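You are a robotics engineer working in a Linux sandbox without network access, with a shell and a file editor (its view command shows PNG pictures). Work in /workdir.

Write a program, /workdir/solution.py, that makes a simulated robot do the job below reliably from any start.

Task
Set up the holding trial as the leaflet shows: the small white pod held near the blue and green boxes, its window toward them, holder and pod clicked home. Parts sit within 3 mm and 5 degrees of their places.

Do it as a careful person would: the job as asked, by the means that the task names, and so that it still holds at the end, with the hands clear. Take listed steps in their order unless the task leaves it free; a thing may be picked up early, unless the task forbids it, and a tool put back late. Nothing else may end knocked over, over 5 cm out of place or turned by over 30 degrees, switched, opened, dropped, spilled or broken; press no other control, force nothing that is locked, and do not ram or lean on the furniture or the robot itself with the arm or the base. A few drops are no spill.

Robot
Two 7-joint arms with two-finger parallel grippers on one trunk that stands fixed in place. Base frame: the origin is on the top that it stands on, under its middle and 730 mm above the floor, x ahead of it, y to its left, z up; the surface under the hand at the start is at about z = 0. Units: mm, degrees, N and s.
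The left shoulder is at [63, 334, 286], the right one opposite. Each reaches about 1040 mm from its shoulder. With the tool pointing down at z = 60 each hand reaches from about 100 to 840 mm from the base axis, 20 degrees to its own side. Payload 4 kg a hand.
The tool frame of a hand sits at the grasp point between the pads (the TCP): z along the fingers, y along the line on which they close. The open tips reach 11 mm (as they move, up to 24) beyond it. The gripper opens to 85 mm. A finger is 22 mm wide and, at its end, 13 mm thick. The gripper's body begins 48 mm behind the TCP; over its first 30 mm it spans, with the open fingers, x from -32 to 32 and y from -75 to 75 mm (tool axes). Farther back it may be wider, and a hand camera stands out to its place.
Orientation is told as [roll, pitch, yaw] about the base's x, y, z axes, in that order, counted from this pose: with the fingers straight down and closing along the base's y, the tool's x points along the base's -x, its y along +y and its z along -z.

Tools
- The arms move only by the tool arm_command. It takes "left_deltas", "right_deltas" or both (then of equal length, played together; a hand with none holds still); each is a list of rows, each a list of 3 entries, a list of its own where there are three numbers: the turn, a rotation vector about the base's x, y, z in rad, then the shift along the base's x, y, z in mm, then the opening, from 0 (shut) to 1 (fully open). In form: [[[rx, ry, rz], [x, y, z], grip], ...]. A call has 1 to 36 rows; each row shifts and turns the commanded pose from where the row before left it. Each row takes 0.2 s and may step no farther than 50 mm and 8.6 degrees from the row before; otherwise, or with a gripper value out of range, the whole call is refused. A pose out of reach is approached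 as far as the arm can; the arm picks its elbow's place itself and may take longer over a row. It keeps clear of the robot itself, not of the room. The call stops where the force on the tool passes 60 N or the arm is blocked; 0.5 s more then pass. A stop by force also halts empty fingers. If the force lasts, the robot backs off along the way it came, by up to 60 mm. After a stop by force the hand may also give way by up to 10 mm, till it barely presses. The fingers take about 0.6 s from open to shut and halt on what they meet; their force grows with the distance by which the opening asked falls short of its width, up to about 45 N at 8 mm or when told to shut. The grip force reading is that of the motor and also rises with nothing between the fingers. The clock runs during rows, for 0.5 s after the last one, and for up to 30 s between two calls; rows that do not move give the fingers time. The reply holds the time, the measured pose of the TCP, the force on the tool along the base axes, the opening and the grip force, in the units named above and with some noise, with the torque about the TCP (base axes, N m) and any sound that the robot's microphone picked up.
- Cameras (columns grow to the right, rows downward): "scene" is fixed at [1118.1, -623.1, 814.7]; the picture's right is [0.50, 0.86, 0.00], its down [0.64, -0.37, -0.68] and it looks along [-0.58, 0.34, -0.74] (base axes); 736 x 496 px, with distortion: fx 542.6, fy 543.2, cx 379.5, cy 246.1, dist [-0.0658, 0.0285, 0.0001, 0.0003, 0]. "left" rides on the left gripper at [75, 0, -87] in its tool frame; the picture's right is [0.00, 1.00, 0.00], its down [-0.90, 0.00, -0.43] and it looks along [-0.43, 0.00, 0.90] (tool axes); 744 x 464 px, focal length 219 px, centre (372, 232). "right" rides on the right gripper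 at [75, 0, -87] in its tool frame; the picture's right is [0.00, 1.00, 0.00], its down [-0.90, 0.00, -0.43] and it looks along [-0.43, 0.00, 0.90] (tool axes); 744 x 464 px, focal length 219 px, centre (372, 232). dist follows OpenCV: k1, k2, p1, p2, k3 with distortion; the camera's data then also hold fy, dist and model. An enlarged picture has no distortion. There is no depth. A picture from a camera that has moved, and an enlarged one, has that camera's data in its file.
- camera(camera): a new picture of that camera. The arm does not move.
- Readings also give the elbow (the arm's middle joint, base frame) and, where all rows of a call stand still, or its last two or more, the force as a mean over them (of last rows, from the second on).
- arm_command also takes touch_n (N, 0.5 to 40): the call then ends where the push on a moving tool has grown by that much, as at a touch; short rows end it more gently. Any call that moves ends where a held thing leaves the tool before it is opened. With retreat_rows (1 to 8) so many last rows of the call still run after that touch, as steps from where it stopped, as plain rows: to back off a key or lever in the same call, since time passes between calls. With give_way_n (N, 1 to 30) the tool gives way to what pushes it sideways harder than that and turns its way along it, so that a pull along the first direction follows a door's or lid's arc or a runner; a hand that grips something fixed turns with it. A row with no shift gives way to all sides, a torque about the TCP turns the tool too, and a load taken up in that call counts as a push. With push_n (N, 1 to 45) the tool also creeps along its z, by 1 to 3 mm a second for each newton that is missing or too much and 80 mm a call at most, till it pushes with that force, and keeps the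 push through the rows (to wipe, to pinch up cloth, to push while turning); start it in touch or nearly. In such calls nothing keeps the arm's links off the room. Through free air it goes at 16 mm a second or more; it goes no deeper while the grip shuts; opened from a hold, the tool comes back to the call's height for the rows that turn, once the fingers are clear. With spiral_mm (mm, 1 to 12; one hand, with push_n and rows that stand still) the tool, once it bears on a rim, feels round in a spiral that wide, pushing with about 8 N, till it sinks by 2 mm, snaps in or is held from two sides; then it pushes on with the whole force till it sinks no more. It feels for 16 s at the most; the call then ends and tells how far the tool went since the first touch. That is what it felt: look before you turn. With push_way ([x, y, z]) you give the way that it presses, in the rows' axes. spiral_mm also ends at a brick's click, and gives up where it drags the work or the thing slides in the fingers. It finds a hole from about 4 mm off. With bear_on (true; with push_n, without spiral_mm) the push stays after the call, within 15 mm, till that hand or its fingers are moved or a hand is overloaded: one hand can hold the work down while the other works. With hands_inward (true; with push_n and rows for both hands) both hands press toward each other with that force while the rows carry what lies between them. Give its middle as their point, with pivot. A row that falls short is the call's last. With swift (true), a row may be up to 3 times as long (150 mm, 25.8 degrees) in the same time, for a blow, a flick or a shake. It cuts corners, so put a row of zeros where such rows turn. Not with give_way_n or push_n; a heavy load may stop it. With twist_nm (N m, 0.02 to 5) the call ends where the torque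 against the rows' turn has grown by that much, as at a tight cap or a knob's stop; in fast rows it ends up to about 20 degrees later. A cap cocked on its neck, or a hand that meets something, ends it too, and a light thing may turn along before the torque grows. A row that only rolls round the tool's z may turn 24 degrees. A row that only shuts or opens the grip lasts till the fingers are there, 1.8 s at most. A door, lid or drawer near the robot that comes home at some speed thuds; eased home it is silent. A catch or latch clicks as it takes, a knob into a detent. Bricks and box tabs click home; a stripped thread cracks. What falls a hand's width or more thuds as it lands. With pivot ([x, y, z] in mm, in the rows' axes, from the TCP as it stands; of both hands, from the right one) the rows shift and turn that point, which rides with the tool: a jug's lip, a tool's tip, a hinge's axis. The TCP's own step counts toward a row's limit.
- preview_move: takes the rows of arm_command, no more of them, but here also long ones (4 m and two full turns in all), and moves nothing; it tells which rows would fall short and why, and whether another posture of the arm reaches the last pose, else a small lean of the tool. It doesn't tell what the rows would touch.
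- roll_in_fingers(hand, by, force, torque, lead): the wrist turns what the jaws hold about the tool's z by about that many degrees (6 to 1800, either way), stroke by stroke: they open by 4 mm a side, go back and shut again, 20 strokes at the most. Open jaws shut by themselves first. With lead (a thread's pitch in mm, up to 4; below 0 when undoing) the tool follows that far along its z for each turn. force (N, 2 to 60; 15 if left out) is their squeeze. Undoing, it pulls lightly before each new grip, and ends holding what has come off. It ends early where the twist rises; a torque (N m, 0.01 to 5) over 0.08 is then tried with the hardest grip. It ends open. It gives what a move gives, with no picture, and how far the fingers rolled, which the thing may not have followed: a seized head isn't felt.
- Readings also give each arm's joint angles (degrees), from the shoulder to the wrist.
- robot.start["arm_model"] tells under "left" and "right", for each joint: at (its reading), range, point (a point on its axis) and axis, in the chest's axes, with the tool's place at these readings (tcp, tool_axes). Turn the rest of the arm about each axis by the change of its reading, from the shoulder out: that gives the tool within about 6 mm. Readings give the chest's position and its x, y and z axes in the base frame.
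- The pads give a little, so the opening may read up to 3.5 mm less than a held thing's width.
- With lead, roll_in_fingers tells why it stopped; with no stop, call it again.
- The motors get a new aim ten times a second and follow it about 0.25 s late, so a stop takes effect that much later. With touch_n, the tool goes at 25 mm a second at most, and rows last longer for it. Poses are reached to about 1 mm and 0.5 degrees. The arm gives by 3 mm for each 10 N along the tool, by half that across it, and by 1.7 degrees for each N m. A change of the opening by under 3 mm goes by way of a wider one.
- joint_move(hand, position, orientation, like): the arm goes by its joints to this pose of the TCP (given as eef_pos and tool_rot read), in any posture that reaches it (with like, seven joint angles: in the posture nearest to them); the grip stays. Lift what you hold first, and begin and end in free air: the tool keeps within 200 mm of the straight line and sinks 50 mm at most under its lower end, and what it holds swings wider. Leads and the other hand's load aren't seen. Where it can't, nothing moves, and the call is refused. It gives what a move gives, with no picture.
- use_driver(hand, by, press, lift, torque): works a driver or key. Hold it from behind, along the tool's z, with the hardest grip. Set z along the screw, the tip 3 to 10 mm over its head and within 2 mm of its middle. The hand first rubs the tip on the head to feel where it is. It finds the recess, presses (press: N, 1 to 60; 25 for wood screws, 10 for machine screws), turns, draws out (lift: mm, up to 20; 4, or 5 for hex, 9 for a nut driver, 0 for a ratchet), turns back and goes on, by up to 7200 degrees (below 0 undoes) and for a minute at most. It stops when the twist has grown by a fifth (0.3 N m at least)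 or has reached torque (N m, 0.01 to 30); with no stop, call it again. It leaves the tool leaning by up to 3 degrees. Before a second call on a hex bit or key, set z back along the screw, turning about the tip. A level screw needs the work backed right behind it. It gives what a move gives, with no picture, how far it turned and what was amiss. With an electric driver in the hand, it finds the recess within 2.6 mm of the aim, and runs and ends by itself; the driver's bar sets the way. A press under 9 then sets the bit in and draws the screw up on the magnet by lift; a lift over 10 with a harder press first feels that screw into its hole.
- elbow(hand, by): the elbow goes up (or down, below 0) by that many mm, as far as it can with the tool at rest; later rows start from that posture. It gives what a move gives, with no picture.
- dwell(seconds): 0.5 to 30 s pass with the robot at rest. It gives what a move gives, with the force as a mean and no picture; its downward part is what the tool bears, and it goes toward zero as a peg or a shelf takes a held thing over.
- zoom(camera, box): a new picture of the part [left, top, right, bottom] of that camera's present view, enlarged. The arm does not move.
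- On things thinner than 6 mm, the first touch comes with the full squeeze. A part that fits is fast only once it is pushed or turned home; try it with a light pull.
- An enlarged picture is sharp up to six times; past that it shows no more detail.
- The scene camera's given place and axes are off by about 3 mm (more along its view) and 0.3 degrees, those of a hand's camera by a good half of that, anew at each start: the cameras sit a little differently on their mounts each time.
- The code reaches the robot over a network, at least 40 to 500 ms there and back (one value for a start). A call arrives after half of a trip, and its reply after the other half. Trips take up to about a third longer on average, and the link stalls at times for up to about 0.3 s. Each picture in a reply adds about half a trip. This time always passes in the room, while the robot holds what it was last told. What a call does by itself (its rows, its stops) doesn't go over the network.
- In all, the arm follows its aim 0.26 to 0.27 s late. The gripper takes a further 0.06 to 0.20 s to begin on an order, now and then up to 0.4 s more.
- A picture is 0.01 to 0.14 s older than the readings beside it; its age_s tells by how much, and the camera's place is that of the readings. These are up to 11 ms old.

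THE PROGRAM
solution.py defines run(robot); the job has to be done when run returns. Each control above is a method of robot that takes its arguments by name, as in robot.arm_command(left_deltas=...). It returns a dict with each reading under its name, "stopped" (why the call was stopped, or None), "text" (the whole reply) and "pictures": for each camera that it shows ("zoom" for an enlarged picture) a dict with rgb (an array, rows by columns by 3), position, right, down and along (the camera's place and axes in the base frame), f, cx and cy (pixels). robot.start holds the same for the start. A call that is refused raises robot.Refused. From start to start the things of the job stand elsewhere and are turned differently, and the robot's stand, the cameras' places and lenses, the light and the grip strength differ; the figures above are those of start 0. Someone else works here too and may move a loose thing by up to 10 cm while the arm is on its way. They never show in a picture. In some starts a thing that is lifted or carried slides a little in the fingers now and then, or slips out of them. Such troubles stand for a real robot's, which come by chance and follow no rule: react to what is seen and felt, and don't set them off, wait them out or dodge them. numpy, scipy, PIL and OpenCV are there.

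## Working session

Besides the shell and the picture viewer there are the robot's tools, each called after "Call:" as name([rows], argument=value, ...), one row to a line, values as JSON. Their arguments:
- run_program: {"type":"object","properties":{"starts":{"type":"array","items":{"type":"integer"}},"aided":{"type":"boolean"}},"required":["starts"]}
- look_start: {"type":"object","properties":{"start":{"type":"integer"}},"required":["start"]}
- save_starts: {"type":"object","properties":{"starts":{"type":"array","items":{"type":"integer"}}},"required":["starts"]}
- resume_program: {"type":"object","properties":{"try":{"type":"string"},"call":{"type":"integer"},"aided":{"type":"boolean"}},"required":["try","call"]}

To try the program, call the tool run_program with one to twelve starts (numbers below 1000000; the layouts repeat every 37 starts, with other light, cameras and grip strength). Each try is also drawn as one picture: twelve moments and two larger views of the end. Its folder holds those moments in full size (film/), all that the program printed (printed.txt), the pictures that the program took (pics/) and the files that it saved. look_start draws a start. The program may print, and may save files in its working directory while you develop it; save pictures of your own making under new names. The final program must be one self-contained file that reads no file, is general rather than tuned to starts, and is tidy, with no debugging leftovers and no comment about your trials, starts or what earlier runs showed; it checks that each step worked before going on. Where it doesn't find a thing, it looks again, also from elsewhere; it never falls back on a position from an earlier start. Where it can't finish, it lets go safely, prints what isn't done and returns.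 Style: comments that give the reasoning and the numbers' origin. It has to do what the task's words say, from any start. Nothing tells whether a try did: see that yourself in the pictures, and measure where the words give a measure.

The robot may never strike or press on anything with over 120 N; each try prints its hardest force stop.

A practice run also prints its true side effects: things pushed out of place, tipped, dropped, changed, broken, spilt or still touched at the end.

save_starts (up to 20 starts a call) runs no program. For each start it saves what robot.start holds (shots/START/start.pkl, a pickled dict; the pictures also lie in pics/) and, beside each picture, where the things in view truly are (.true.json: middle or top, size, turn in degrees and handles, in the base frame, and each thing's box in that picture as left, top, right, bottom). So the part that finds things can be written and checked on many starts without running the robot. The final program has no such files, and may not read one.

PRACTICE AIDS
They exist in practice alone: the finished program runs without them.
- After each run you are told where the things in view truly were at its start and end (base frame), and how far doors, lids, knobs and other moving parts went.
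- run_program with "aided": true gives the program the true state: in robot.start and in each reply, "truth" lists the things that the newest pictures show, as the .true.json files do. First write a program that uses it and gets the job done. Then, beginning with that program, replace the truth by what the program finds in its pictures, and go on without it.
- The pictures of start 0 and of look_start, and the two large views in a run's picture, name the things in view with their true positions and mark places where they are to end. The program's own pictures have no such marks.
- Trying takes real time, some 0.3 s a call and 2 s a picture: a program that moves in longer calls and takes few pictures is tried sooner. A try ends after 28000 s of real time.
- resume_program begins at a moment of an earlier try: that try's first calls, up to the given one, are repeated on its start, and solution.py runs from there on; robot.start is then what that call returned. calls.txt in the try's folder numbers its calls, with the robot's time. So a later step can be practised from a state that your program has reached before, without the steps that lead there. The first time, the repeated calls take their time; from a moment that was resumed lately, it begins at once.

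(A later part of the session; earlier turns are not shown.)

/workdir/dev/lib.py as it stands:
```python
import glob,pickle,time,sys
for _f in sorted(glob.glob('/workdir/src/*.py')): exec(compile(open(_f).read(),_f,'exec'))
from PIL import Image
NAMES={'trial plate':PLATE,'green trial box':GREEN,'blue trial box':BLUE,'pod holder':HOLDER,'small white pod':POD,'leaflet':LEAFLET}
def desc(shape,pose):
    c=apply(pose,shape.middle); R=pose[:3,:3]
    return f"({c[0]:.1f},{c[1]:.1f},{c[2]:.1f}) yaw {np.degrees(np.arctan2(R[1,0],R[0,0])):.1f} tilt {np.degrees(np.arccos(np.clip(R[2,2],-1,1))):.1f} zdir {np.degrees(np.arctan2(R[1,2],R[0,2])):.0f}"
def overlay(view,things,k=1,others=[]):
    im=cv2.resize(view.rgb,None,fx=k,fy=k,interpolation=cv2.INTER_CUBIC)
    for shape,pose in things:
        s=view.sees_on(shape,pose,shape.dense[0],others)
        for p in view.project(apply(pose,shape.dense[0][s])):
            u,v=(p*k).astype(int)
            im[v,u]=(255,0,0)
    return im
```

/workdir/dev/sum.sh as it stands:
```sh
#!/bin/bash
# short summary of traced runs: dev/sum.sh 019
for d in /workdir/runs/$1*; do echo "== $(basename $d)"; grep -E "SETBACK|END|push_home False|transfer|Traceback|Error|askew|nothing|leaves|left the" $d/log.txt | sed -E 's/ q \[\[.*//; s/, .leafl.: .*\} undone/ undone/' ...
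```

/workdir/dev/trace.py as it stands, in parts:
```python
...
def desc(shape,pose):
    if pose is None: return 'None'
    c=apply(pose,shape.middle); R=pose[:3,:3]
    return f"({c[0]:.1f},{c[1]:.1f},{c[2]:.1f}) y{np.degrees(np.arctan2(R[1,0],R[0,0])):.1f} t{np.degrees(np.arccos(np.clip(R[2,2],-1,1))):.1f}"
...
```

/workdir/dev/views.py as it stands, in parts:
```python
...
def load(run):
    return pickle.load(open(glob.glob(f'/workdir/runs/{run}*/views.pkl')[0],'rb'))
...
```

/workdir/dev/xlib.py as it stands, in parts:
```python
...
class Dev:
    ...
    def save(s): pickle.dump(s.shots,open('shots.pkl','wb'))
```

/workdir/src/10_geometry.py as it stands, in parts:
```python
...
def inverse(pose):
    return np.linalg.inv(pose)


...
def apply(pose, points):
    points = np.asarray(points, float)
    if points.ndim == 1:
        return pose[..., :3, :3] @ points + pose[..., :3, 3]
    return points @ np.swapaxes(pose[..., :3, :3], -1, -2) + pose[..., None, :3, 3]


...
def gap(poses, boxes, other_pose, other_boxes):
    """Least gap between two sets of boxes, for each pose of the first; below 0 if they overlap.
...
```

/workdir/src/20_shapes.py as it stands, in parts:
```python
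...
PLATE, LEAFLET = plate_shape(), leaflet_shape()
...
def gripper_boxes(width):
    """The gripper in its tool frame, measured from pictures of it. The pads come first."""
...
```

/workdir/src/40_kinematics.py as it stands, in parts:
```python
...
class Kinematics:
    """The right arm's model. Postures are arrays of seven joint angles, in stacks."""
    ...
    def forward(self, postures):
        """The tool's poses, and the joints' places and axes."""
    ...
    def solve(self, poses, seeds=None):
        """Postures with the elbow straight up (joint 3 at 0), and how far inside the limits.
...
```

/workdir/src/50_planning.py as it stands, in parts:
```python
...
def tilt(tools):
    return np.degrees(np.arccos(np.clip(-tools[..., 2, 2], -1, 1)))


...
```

Call:
run_program(starts=[2,9,13,30,33,26], aided=true)

```text
start 2: the program ran to its end; ended at 524 s after 238 calls; force stops 0; side effects: none; picture: runs/019_start2/film.png
truly, at the start (base frame, mm): green trial box middle [842.0, -545.0, 21.0], turned 27.0 degrees; blue trial box middle [604.0, -674.0, 31.0], turned -153.0 degrees; pod holder middle [443.0, -444.0, 57.0], turned 107.0 degrees; small white pod middle [631.0, -222.0, 30.0], turned 128.0 degrees; leaflet middle [342.0, -562.0, 133.0], turned 135.0 degrees; parts mat middle [445.0, -233.0, 2.0], turned 135.0 degrees; trial plate middle [626.0, -393.0, 17.0], turned 135.0 degrees
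truly, at the end (base frame, mm): green trial box middle [651.0, -418.0, 30.0], turned 135.0 degrees; blue trial box middle [642.0, -409.0, 74.0], turned -45.0 degrees; pod holder middle [579.0, -346.0, 73.0], turned 135.0 degrees; small white pod middle [581.0, -346.0, 123.0], turned 135.0 degrees; trial plate middle [626.0, -393.0, 17.0], turned 135.0 degrees; leaflet middle [342.0, -562.0, 133.0], turned 135.0 degrees; parts mat middle [445.0, -233.0, 2.0], turned 135.0 degrees

start 9: the program ran to its end; ended at 2305 s after 1057 calls; force stops 0; side effects: none; picture: runs/019_start9/film.png
truly, at the start (base frame, mm): green trial box middle [323.0, -515.0, 21.0], turned 105.0 degrees; blue trial box middle [202.0, -537.0, 31.0], turned 73.0 degrees; pod holder middle [85.0, -191.0, 57.0], turned -68.0 degrees; small white pod middle [350.0, -171.0, 30.0], turned 122.0 degrees; parts mat middle [200.0, -80.0, 2.0], turned 90.0 degrees; trial plate middle [215.0, -320.0, 17.0], turned 90.0 degrees
truly, at the end (base frame, mm): green trial box middle [215.0, -356.0, 30.0], turned 90.0 degrees; blue trial box middle [214.0, -343.0, 74.0], turned 90.0 degrees; pod holder middle [215.0, -253.0, 73.0], turned 90.0 degrees; small white pod middle [215.0, -254.0, 122.0], turned 90.0 degrees; trial plate middle [215.0, -320.0, 17.0], turned 90.0 degrees; parts mat middle [200.0, -80.0, 2.0], turned 90.0 degrees; leaflet middle [-132.0, -263.0, 133.0], turned 90.0 degrees
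Setback: the blue box is not where it should be
Setback: the holder has slid too far in the fingers
Setback: the holder has slid too far in the fingers
Setback: the holder is not squarely between the fingers
Setback: the holder has slid too far in the fingers
Setback: the holder has slid too far in the fingers
Setback: the holder has slid too far in the fingers
Setback: the pod has slid too far in the fingers

start 13: the program ran to its end; ended at 863 s after 362 calls; force stops 0; side effects: none; picture: runs/019_start13/film.png
truly, at the start (base frame, mm): green trial box middle [782.0, -539.0, 21.0], turned -65.0 degrees; blue trial box middle [623.0, -600.0, 31.0], turned 67.0 degrees; pod holder middle [272.0, -333.0, 17.0], turned 118.0 degrees; small white pod middle [268.0, -174.0, 34.0], turned 132.0 degrees; leaflet middle [362.0, -587.0, 133.0], turned 134.0 degrees; parts mat middle [266.0, -170.0, 2.0], turned 132.0 degrees; trial plate middle [520.0, -286.0, 17.0], turned 135.0 degrees
truly, at the end (base frame, mm): green trial box middle [545.0, -312.0, 30.0], turned 135.0 degrees; blue trial box middle [536.0, -303.0, 74.0], turned 135.0 degrees; pod holder middle [473.0, -239.0, 73.0], turned 135.0 degrees; small white pod middle [473.0, -240.0, 122.0], turned 135.0 degrees; trial plate middle [520.0, -286.0, 17.0], turned 135.0 degrees; leaflet middle [341.0, -604.0, 133.0], turned 138.0 degrees; parts mat middle [266.0, -170.0, 2.0], turned 132.0 degrees
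Setback: the holder doesn't go into the plate

start 30: the program ran to its end; ended at 660 s after 292 calls; force stops 0; side effects: none; picture: runs/019_start30/film.png
truly, at the start (base frame, mm): green trial box middle [784.0, -489.0, 21.0], turned -167.0 degrees; blue trial box middle [652.0, -545.0, 31.0], turned 97.0 degrees; pod holder middle [461.0, -399.0, 57.0], turned 70.0 degrees; small white pod middle [472.0, -278.0, 23.0], turned -45.0 degrees; leaflet middle [363.0, -543.0, 133.0], turned 136.0 degrees; parts mat middle [413.0, -210.0, 2.0], turned 127.0 degrees; trial plate middle [590.0, -357.0, 17.0], turned 135.0 degrees
truly, at the end (base frame, mm): green trial box middle [616.0, -383.0, 30.0], turned 135.0 degrees; blue trial box middle [608.0, -374.0, 74.0], turned -45.0 degrees; pod holder middle [544.0, -310.0, 73.0], turned 135.0 degrees; small white pod middle [545.0, -311.0, 123.0], turned 135.0 degrees; trial plate middle [590.0, -357.0, 17.0], turned 135.0 degrees; parts mat middle [413.0, -210.0, 2.0], turned 127.0 degrees; leaflet middle [363.0, -543.0, 133.0], turned 136.0 degrees

start 33: the program ran to its end; ended at 612 s after 267 calls; force stops 0; side effects: none; picture: runs/019_start33/film.png
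truly, at the start (base frame, mm): green trial box middle [710.0, -387.0, 21.0], turned 116.0 degrees; blue trial box middle [792.0, -542.0, 31.0], turned -31.0 degrees; pod holder middle [383.0, -217.0, 27.0], turned -37.0 degrees; small white pod middle [411.0, -106.0, 33.0], turned 50.0 degrees; parts mat middle [342.0, -83.0, 2.0], turned 137.0 degrees; leaflet middle [357.0, -539.0, 133.0], turned 134.0 degrees; trial plate middle [520.0, -286.0, 17.0], turned 135.0 degrees
truly, at the end (base frame, mm): green trial box middle [545.0, -311.0, 30.0], turned 135.0 degrees; blue trial box middle [537.0, -303.0, 74.0], turned -46.0 degrees; pod holder middle [472.0, -239.0, 73.0], turned 135.0 degrees; small white pod middle [472.0, -240.0, 122.0], turned 135.0 degrees; trial plate middle [520.0, -286.0, 17.0], turned 135.0 degrees; parts mat middle [342.0, -83.0, 2.0], turned 137.0 degrees; leaflet middle [357.0, -539.0, 133.0], turned 134.0 degrees

start 26: the program ran to its end; ended at 490 s after 225 calls; force stops 0; side effects: none; picture: runs/019_start26/film.png
truly, at the start (base frame, mm): green trial box middle [705.0, -369.0, 21.0], turned 51.0 degrees; blue trial box middle [559.0, -498.0, 31.0], turned -54.0 degrees; pod holder middle [182.0, -181.0, 57.0], turned 171.0 degrees; small white pod middle [281.0, -17.0, 34.0], turned -90.0 degrees; parts mat middle [275.0, -21.0, 2.0], turned 155.0 degrees; leaflet middle [324.0, -517.0, 133.0], turned 136.0 degrees; trial plate middle [449.0, -216.0, 17.0], turned 135.0 degrees
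truly, at the end (base frame, mm): green trial box middle [474.0, -241.0, 30.0], turned 135.0 degrees; blue trial box middle [465.0, -233.0, 74.0], turned -45.0 degrees; pod holder middle [402.0, -169.0, 73.0], turned 135.0 degrees; small white pod middle [403.0, -169.0, 122.0], turned 135.0 degrees; trial plate middle [449.0, -216.0, 17.0], turned 135.0 degrees; parts mat middle [275.0, -21.0, 2.0], turned 155.0 degrees; leaflet middle [324.0, -517.0, 133.0], turned 136.0 degrees
```

```bash
cd /workdir; dev/sum.sh 019 190
```

```text
== 019_start13
 149.0 c49   transfer w56 tilt 10->10 tip [ 0.  0. 21.] to (545.1,-312.1,30.0) y135.1 t0.0
 256.8 c89   transfer w50 tilt 1->0 tip [ 0.  0. 31.] to (536.9,-303.4,74.5) y135.1 t0.3
 331.2 c127   transfer w45 tilt 48->40 tip [ 4.  0. 70.] to (472.6,-239.8,72.5) y135.1 t0.0
 391.3 c155   push_home False snapped False err place [11.2  1.3] F [0.1, 0.8, 0.0]
 421.9 c171   push_home False snapped False err place [13.9  0.2] F [0.7, 0.2, -0.6]
 452.3 c187   push_home False snapped True err place [14.3  0.8] F [0.1, -0.2, 0.5]
 482.5 c203   push_home False snapped True err place [14.2  0.6] F [1.1, 0.3, -0.5]
 485.6 c204 !! SETBACK in insert : the holder doesn't go into the plate
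 639.6 c262   transfer w45 tilt 0->0 tip [ 0.  0. 71.] to (472.6,-239.8,72.5) y135.1 t0.0
 739.0 c306   transfer w38 tilt 0->0 tip [-10.   0.  28.] to (473.0,-239.7,122.0) y135.0 t0.2
 862.9 c362 END {'green': ((545, -312, 30), 135.0, 0), 'blue ': ((536, -303, 74), 135.0, 0), 'holde': ((473, -239, 73), 135.0, 0), 'pod': ((473, -240, 122), 135.0, 0) undone [] real 805s, cp
== 019_start2
 150.5 c51   transfer w56 tilt 20->20 tip [-11.   0.  22.] to (651.1,-418.1,30.0) y135.0 t0.0
 229.1 c89   transfer w50 tilt 1->1 tip [ 0.  0. 31.] to (642.4,-410.1,74.4) y135.1 t0.5
 299.0 c115   push_home False snapped False err place [6.8 6.5] F [-0.6, 0.4, -0.1]
 344.0 c141   transfer w45 tilt 0->0 tip [ 0.  0. 71.] to (578.5,-345.7,72.5) y135.0 t0.0
 425.2 c184   transfer w38 tilt 1->1 tip [-10.   0.  28.] to (580.1,-346.4,122.2) y135.0 t0.6
 524.1 c238 END {'green': ((651, -418, 30), 135.0, 0), 'blue ': ((642, -409, 74), -45.0, 0), 'holde': ((579, -346, 73), 135.0, 1), 'pod': ((581, -346, 123), 135.0, 1) undone [] real 537s, cp
== 019_start26
 129.7 c46   transfer w56 tilt 0->0 tip [ 0.  0. 17.] to (474.3,-241.2,30.0) y135.0 t0.0
 208.1 c85   transfer w50 tilt 0->0 tip [ 0.  0. 31.] to (465.5,-232.1,74.4) y-45.0 t0.4
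 279.2 c123   transfer w45 tilt 20->20 tip [ 4.  0. 70.] to (401.8,-168.7,72.5) y135.0 t0.0
 365.0 c167   transfer w38 tilt 0->0 tip [-10.  -0.  28.] to (402.4,-168.8,121.8) y135.1 t0.3
 489.7 c225 END {'green': ((474, -241, 30), 135.0, 0), 'blue ': ((465, -233, 74), -45.0, 0), 'holde': ((402, -169, 73), 135.0, 0), 'pod': ((403, -169, 122), 135.0, 0) undone [] real 513s, cp
== 019_start30
 153.3 c48   transfer w56 tilt 10->10 tip [-0.  0. 21.] to (615.7,-382.7,30.0) y135.0 t0.0
 236.9 c88   transfer w50 tilt 0->0 tip [ 0.  0. 31.] to (607.4,-374.1,74.3) y-45.1 t0.1
 312.2 c127   transfer w45 tilt 0->0 tip [ 0.  0. 71.] to (543.4,-310.2,72.5) y135.0 t0.0
 399.7 c171   transfer: none 1 1s
 399.7 c171   transfer w38 tilt 18->0 tip [ 0.  0. 28.] to (313.8,16.1,14.0) y150.0 t90.0
 481.0 c205   transfer: none 1 1s
 481.0 c205   transfer w38 tilt 38->50 tip [-6.  0. 34.] to (273.8,56.1,30.0) y120.0 t0.0
 555.8 c239   transfer w38 tilt 0->0 tip [-10.  -0.  28.] to (544.9,-310.2,122.0) y134.6 t0.3
 660.0 c292 END {'green': ((616, -383, 30), 135.0, 0), 'blue ': ((608, -374, 74), -45.0, 0), 'holde': ((544, -310, 73), 135.0, 1), 'pod': ((545, -311, 123), 135.0, 1) undone [] real 635s, cp
== 019_start33
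 139.0 c48   transfer w56 tilt 1->0 tip [ 0.  0. 17.] to (545.2,-311.9,30.0) y135.0 t0.0
 215.0 c86   transfer w44 tilt 10->10 tip [ 1.  0. 36.] to (537.0,-303.9,74.2) y135.0 t0.2
 277.2 c110   push_home False snapped False err place [2.5 2.7] F [1.4, -0.3, -0.3]
 396.4 c162   transfer w45 tilt 29->50 tip [ 7.  0. 74.] to (472.7,-239.5,72.5) y135.0 t0.0
 497.6 c212   transfer w38 tilt 9->0 tip [-10.  -0.  28.] to (472.3,-239.5,122.0) y134.8 t0.4
 612.2 c267 END {'green': ((545, -311, 30), 135.0, 0), 'blue ': ((537, -303, 74), -46.0, 0), 'holde': ((472, -239, 73), 135.0, 0), 'pod': ((472, -240, 122), 135.0, 0) undone [] real 598s, cp
== 019_start9
 150.2 c49   transfer w56 tilt 40->40 tip [ 5.  0. 31.] to (215.1,-356.0,30.0) y90.0 t0.0
 232.6 c87   transfer w50 tilt 20->20 tip [ 0. -2. 35.] to (214.6,-344.9,74.2) y90.0 t0.3
 247.2 c93 !! SETBACK in confirm : the blue box is not where it should be
 354.9 c141   transfer w50 tilt 20->20 tip [ 0. -2. 35.] to (214.7,-344.4,74.0) y90.1 t0.4
 449.7 c181   transfer: none 1 1s
 449.7 c181   transfer w35 tilt 30->30 tip [ 0. 11. 79.] to (201.9,48.0,56.5) y-150.0 t0.0
 524.0 c212   transfer w35 tilt 10->10 tip [  0. -10.  81.] to (215.1,-253.5,72.5) y90.0 t0.0
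 588.7 c235   push_home False snapped False err place [17.8  2.2] F [-0.5, 0.4, 0.0]
 620.3 c252   push_home False snapped True err place [3.5 1.1] F [-0.2, 0.9, 0.7]
 631.4 c259 !! SETBACK in insert : the holder has slid too far in the fingers
 758.5 c315   transfer w35 tilt 11->10 tip [  0. -10.  81.] to (215.1,-253.5,72.5) y90.0 t0.0
 835.3 c345   push_home False snapped True err place [4.  3.2] F [-0.7, -0.5, 0.2]
 863.0 c360   push_home False snapped False err place [3.1 1.8] F [1.1, -2.0, -2.1]
 873.5 c367 !! SETBACK in insert : the holder has slid too far in the fingers
 994.4 c424   transfer w35 tilt 10->10 tip [  0. -10.  81.] to (215.1,-253.5,72.5) y90.0 t0.0
1051.8 c452   push_home False snapped True err place [2.8 1.1] F [0.1, 0.9, -0.1]
1079.9 c468   push_home False snapped False err place [1.5 2.1] F [-1.8, 0.2, 0.5]
1111.9 c483 !! SETBACK in check_grip : the holder is not squarely between the fingers
1234.4 c539   transfer w35 tilt 10->10 tip [  0. -10.  81.] to (215.1,-253.5,72.5) y90.0 t0.0
1288.0 c566   push_home False snapped True err place [4.4 2.8] F [-0.8, -0.8, 0.0]
1319.1 c582   push_home False snapped False err place [1.4 1.5] F [2.6, -2.1, -2.3]
1329.6 c589 !! SETBACK in insert : the holder has slid too far in the fingers
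1446.5 c644   transfer w35 tilt 10->10 tip [  0. -10.  81.] to (215.1,-253.5,72.5) y90.0 t0.0
1500.6 c671   push_home False snapped False err place [3.1 0.2] F [-0.3, -0.3, 0.7]
1526.3 c686   push_home False snapped False err place [18.   3.2] F [1.3, 0.1, -1.5]
1536.9 c693 !! SETBACK in insert : the holder has slid too far in the fingers
1662.7 c750   transfer w35 tilt 10->10 tip [  0. -10.  81.] to (215.1,-253.5,72.5) y90.0 t0.0
1736.7 c776   push_home False snapped False err place [18.   2.1] F [-0.2, -0.4, 0.4]
1765.3 c792   push_home False snapped True err place [2.4 0.9] F [-0.2, -1.5, 0.5]
1793.6 c808   push_home False snapped True err place [2.6 0.8] F [-0.6, 0.5, 0.7]
1803.9 c815 !! SETBACK in insert : the holder has slid too far in the fingers
1928.5 c872   transfer w35 tilt 10->10 tip [  0. -10.  81.] to (215.1,-253.5,72.5) y90.0 t0.0
2017.0 c916   transfer w38 tilt 9->10 tip [-8. -0. 41.] to (215.4,-254.5,121.9) y90.2 t0.2
2050.7 c933 !! SETBACK in insert : the pod has slid too far in the fingers
2190.2 c1000   transfer w38 tilt 11->10 tip [-8. -0. 41.] to (215.4,-254.1,121.7) y90.1 t0.3
2304.6 c1057 END {'green': ((215, -356, 30), 90.0, 0), 'blue ': ((214, -343, 74), 90.0, 0), 'holde': ((215, -253, 73), 90.0, 0), 'pod': ((215, -254, 122), 90.0, 0), 'plate': ((215, -320, 17)
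```

```bash
cd /workdir && sed -n '/STEP holder/,/STEP pod/p' runs/019_start13/log.txt | cut -c1-220 | head -70; python3 - <<'E'
import pickle
D=pickle.load(open('/workdir/runs/019_start13/views.pkl','rb'))
last=None
for i,v in enumerate(D['views']):
    t=v['truth'].get('leaflet'); 
    if t and (t['centre'],t['yaw'])!=last: last=(t['centre'],t['yaw']); print(i,v['call'],last)
E
```

```text
 309.8 c115 STEP holder
 327.9 c125     posture fix [-21.   0. -24.  -1.   3.  -2.  -5.]
 331.2 c127   search holde v[24, 25] m0.79 e822 iv1.3 (271.8,-333.5,17.7) y110.2 t87.7 T(272, -333, 17) y118 t88 rival m0.43 e486  6s
 331.2 c127   transfer w45 tilt 48->40 tip [ 4.  0. 70.] to (472.6,-239.8,72.5) y135.1 t0.0 q [[-35, 51, 0, 115, -23, 61, -8], [43, 35, 0, 124, 68, 44, -148]] 1s
 346.3 c133   confirm holde v26 m0.70 iv0.56 moved [0.4 0.5] (271.9,-333.6,18.0) y114.2 t88.1 T(272, -333, 17) y118 t88
 356.9 c139   hold v27 m0.55 change [0.1 0.  0.2] [ 0.  -0.1 -0. ] (272.1,-332.6,46.9) y118.7 t88.5 T(272, -332, 46) y126 t88 4s
 368.4 c143   hold v28 m0.50 change [0. 0. 0.] [ 0.   0.1 -0. ] (473.3,-240.8,108.3) y135.1 t0.1 T(474, -241, 108) y135 t0 4s
 371.6 c145   confirm plate v29 m0.82 iv0.35 moved [0.5 0.1] (519.1,-286.6,17.0) y135.0 t0.0 T(520, -286, 17) y135 t0
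 373.8 c147     arm_command {'touch_n': 5} heard None stopped in row 15 : the force on the tool changed by as mu [460.0, -226.8, 121.4] w 44.6 
 377.5 c148     arm_command {'push_n': 8, 'spiral_mm': 3} heard None stopped in row 3 : it sank and bears again, or is held fro [459.0, -226.1, 108.9] w 44.6 [-0.6, 0.0, -5.8]
 382.7 c150   hold v30 m0.65 change [-8.4 -0.  13.4] [ 0.   2.2 -0. ] (473.9,-241.1,62.8) y135.0 t2.1 T(473, -240, 78) y135 t0 3s
 391.3 c155   hold v31 m0.69 change [ 0.1 -0.  -0. ] [ 0.   0.1 -0. ] (474.0,-241.1,61.4) y134.9 t1.2 T(473, -240, 76) y135 t1 4s
 391.3 c155   push_home False snapped False err place [11.2  1.3] F [0.1, 0.8, 0.0]
 400.2 c160   hold v32 m0.66 change [-1.5 -0.  -0.8] [ 0.  -1.9 -0. ] (471.4,-238.5,107.1) y134.9 t1.9 T(472, -239, 122) y135 t2 4s
 403.3 c162   confirm plate v33 m0.81 iv0.38 moved [0.3 0.1] (519.5,-286.4,17.0) y135.0 t0.1 T(520, -286, 17) y135 t0
 412.9 c166   hold v34 m0.61 change [-0.  0.  0.] [ 0. -0.  0.] (472.4,-239.6,68.5) y134.9 t0.1 T(473, -239, 84) y135 t0 5s
 421.9 c171   hold v35 m0.62 change [-0.1 -0.  -0. ] [-0.  -0.2 -0. ] (472.3,-239.3,58.7) y134.9 t0.1 T(472, -239, 74) y135 t0 3s
 421.9 c171   push_home False snapped False err place [13.9  0.2] F [0.7, 0.2, -0.6]
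 430.7 c176   hold v36 m0.60 change [0.1 0.  0.1] [ 0.   0.2 -0. ] (472.4,-239.4,107.3) y134.9 t0.2 T(473, -239, 123) y135 t0 3s
 434.1 c178   confirm plate v37 m0.82 iv0.37 moved [0.7 0.1] (519.0,-286.4,17.0) y135.0 t0.0 T(520, -286, 17) y135 t0
 443.7 c182   hold v38 m0.60 change [-0.  0. -0.] [-0. -0.  0.] (472.4,-239.6,68.1) y134.9 t0.2 T(472, -239, 84) y135 t0 3s
 446.7 c184     arm_command {'touch_n': 24} heard snap None [458.9, -225.3, 104.8] w 44.6 
 452.3 c187   hold v39 m0.60 change [0.3 0.  0.3] [ 0.   0.6 -0. ] (472.8,-239.7,58.2) y134.9 t0.8 T(472, -239, 74) y135 t0 6s
 452.3 c187   push_home False snapped True err place [14.3  0.8] F [0.1, -0.2, 0.5]
 452.3 c188     arm_command {} heard pop None [459.2, -225.2, 135.1] w 44.6 
 460.9 c192   hold v40 m0.63 change [-0.3  0.  -0.4] [-0.  -0.7  0. ] (471.9,-239.5,107.3) y135.0 t0.7 T(472, -239, 123) y135 t1 3s
 463.8 c194   confirm plate v41 m0.82 iv0.36 moved [0.4 0.1] (519.3,-286.7,17.0) y135.0 t0.1 T(520, -286, 17) y135 t0
 473.5 c198   hold v42 m0.59 change [-0.1  0.   0. ] [-0. -0.  0.] (472.4,-239.4,68.3) y134.9 t0.1 T(472, -239, 84) y135 t0 5s
 476.9 c200     arm_command {'touch_n': 24} heard snap None [458.5, -225.3, 104.7] w 44.6 
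 482.5 c203   hold v43 m0.58 change [-0.  -0.  -0.1] [-0.   0.1  0.1] (472.2,-239.3,58.3) y134.7 t0.5 T(472, -239, 74) y135 t1 4s
 482.5 c203   push_home False snapped True err place [14.2  0.6] F [1.1, 0.3, -0.5]
 482.5 c204     arm_command {} heard pop None [458.6, -225.1, 134.8] w 44.6 
 485.6 c204 !! SETBACK in insert : the holder doesn't go into the plate
 502.0 c209   hold v44 m0.56 change [ 0.3 -0.   0.6] [ 0.   0.9 -0. ] (448.9,-478.2,76.1) y-90.0 t1.0 T(449, -479, 92) y-90 t0 4s
 505.2 c211     arm_command {'touch_n': 3} heard None stopped in row 19 : the force on the tool changed by as mu [449.2, -497.7, 88.3] w 44.6 
 515.5 c213 overview (0,)
 555.0 c235     posture fix [13. -1. 17.  0. -4. -2.  5.]
 558.1 c237   search leafl v[45, 46, 47, 48] m0.61 e2534 iv2.2 (316.8,-632.0,99.0) y138.6 t59.4 T(341, -604, 133) y138 t0 rival m0.18 e-186  3s
 558.1 c237   search holde v[45, 46, 47, 48] m0.44 e861 iv2.3 (449.7,-479.8,56.7) y-88.6 t0.1 T(449, -480, 57) y-90 t0 rival m0.21 e401  7s
 558.1 c237   search pod v[45, 46, 47, 48] m0.65 e868 iv2.6 (268.2,-174.5,33.6) y133.2 t3.0 T(268, -174, 34) y132 t0 rival m0.51 e569  18s
 558.1 c237 STEP blue box
 596.1 c241     posture fix [ -9.  -0. -16.  -1.   9.  -2.  -7.]
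 613.1 c248     posture fix [13. -2. 18.  1. -8. -5.  7.]
 616.2 c250 STEP holder
 636.6 c260     posture fix [ -9.  -0. -18.  -0.  10.  -3.  -8.]
 639.6 c262   search holde v[51, 52] m0.82 e838 iv1.3 (449.3,-479.5,56.5) y-90.0 t0.2 T(449, -480, 57) y-90 t0 rival m0.32 e374  4s
 639.6 c262   transfer w45 tilt 0->0 tip [ 0.  0. 71.] to (472.6,-239.8,72.5) y135.1 t0.0 q [[-21, 31, 0, 109, 0, 40, 111], [12, 30, 0, 108, 0, 42, -57]] 2s
 655.5 c266     posture fix [ 21.  -3.  30.   1. -17.  -2.  17.]
 660.2 c269   confirm holde v53 m0.79 iv0.59 moved [0.4 0.3] (449.7,-479.5,56.7) y-90.0 t0.2 T(449, -480, 57) y-90 t0
 670.8 c275   hold v54 m0.72 change [-0.   0.1 -0.1] [-0.1 -0.3 -0.1] (449.6,-479.4,87.4) y-89.7 t0.2 T(450, -479, 87) y-90 t0 3s
 684.1 c279   hold v55 m0.76 change [ 0.1  0.  -0.2] [0.  0.  0.1] (472.9,-239.3,107.6) y134.8 t0.1 T(473, -239, 107) y135 t0 4s
 687.5 c281   confirm plate v56 m0.84 iv0.46 moved [0.2 0.1] (519.6,-286.7,17.1) y135.1 t0.1 T(520, -286, 17) y135 t0
 689.6 c283     arm_command {'touch_n': 5} heard None stopped in row 15 : the force on the tool changed by as mu [472.6, -238.8, 126.0] w 44.7 
 693.4 c284     arm_command {'push_n': 8, 'spiral_mm': 3} heard None stopped in row 3 : it sank and bears again, or is held fro [473.9, -238.4, 114.5] w 44.7 [1.2, 0.4, -11.4]
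 698.5 c286   hold v57 m0.74 change [-0.1  0.1  0. ] [-0.1 -0.1  0. ] (473.3,-238.9,78.2) y135.0 t1.2 T(473, -239, 78) y135 t1 4s
 701.7 c288     arm_command {'touch_n': 24} heard snap stopped in row 13 : the force on the tool changed by as mu [473.2, -239.3, 109.5] w 44.7 
 706.4 c290   hold v58 m0.73 change [-0.1  0.   0. ] [-0.1 -0.1 -0. ] (472.7,-239.3,73.1) y135.0 t0.3 T(473, -239, 73) y135 t0 4s
 706.4 c290   push_home True snapped True err place [0.7 0.3] F [-1.1, -0.1, 0.6]
 715.1 c294   confirm holde v59 m0.81 iv0.52 moved [0.3 0.3] (472.5,-239.6,72.8) y135.0 t0.2 T(473, -239, 73) y135 t0
 715.1 c294 STEP pod
0 4 ([362.0, -587.0, 133.0], 134.0)
26 133 ([349.0, -600.0, 133.0], 137.0)
27 139 ([341.0, -604.0, 133.0], 138.0)
```

```bash
cd /workdir && ls runs/019_start13/film | head -20; sed -n 125,140p runs/019_start13/calls.txt; python3 dev/views.py 019_start13 26 27r 28 30
```

```text
00_0s.png
01_43s.png
02_97s.png
03_128s.png
04_168s.png
05_225s.png
06_288s.png
07_366s.png
08_459s.png
09_590s.png
10_734s.png
11_863s.png
125 330.0 s joint_move
126 331.2 s dwell
127 331.5 s zoom
128 339.4 s arm_command
129 342.2 s arm_command
130 343.4 s joint_move
131 345.0 s arm_command
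132 346.3 s dwell
133 346.6 s zoom
134 348.3 s arm_command
135 352.3 s arm_command
136 354.2 s arm_command
137 355.7 s arm_command
138 356.9 s dwell
139 357.3 s zoom
140 366.0 s arm_command
```

View /workdir/v.png

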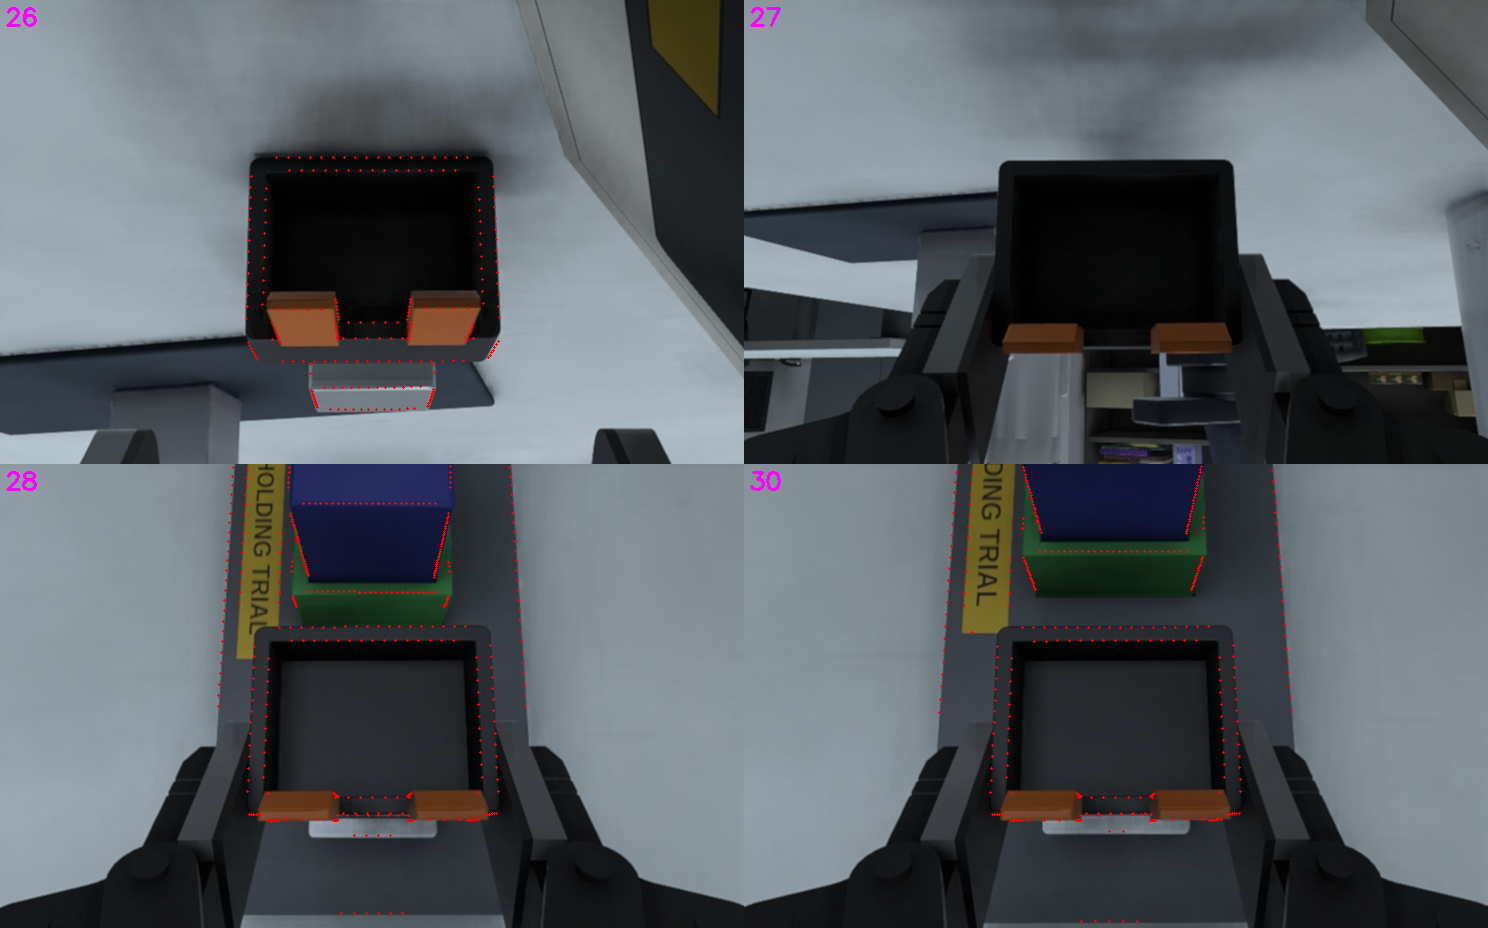

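View /workdir/runs/019_start13/film.png

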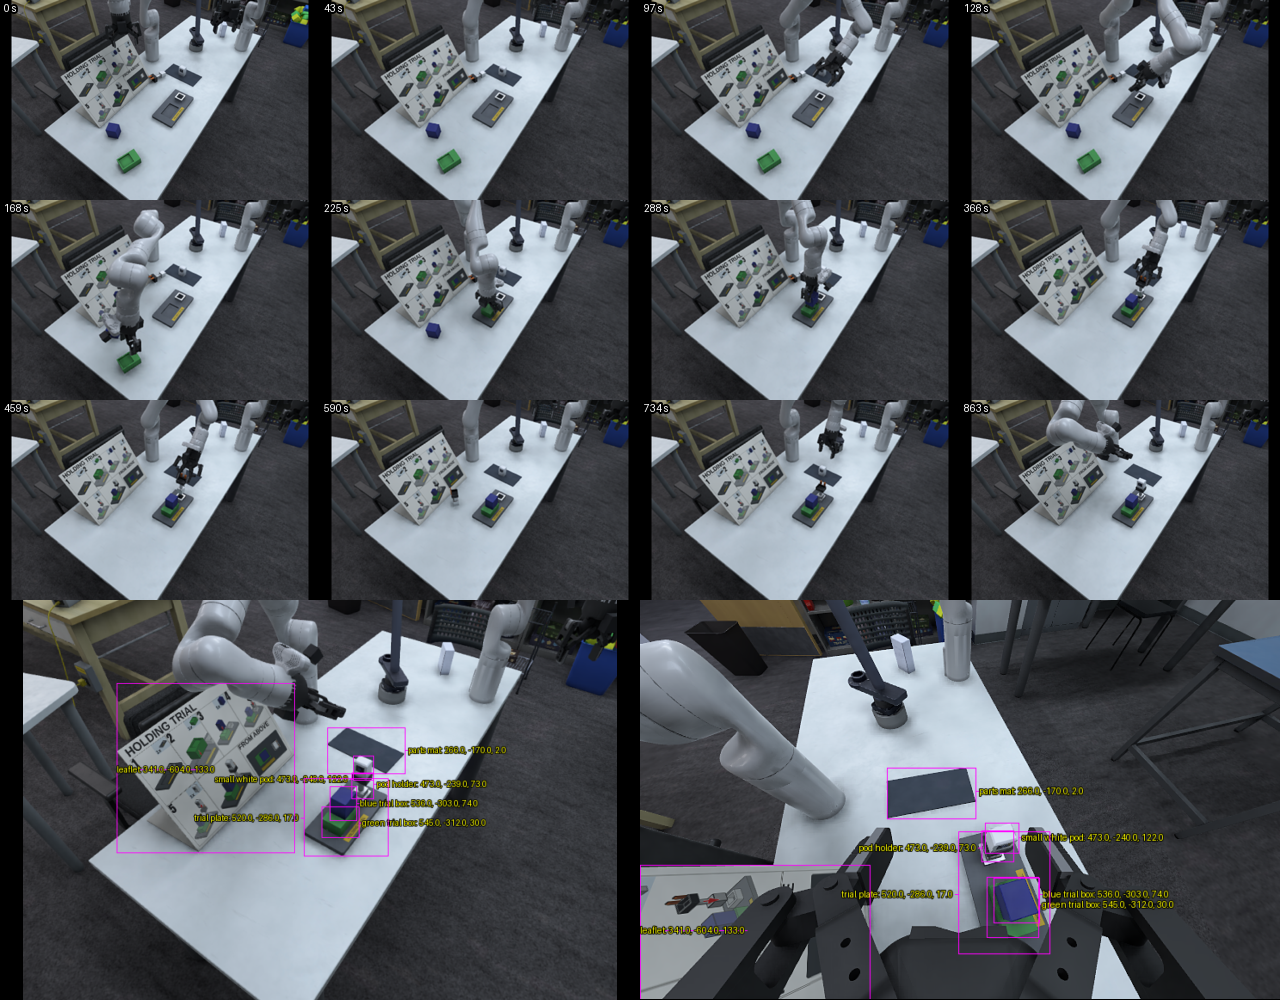

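```bash
cd /workdir && cat > dev/h4.py <<'E'
exec(open('/workdir/dev/views.py').read().split("if __name__")[0])
D=load('019_start13'); V=D['views']; m=Kinematics(D['start'])
L=V[25]['poses']['leaflet']; print(desc(LEAFLET,L), L[:3,3])
for i in (24,25,26,27):
    T=V[i]['tool']; q,mg=m.solve(T[None]); _,J,A=m.forward(q)
    print(i,np.round(T[:3,3]),'tilt',tilt(T).round(),q.round())
    print(' hand gaps',[int(gap(T[None],b[None],L,LEAFLET.boxes)[0]) for b in gripper_boxes(V[i]['width'])])
    print(' joints in leaflet frame',np.round(apply(inverse(L),J[0][3:])).tolist(), 'tool frame',np.round(apply(inverse(T),J[0][3:])).tolist())
print(np.round(m.points),m.zero,m.wrist_length)
E
python3 dev/h4.py; python3 - <<'E'
from PIL import Image
im=Image.open('/workdir/runs/019_start13/film/03_128s.png'); print(im.size)
a=Image.open('/workdir/runs/019_start13/film/11_863s.png'); b=Image.open('/workdir/runs/019_start13/film/04_168s.png')
W=Image.new('RGB',(1500,900)); W.paste(a.crop((200,0,500,240)).resize((750,600),Image.LANCZOS),(0,0)); W.paste(b.crop((150,100,450,460)).resize((750,900),Image.LANCZOS),(750,0)); W.save('/workdir/v.png')
E
```

```text
(640, 400)Traceback (most recent call last):
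  File "/workdir/dev/h4.py", line 3, in <module>
    L=V[25]['poses']['leaflet']; print(desc(LEAFLET,L), L[:3,3])
      ~~~~~~~~~~~~~~^^^^^^^^^^^
KeyError: 'leaflet'
```

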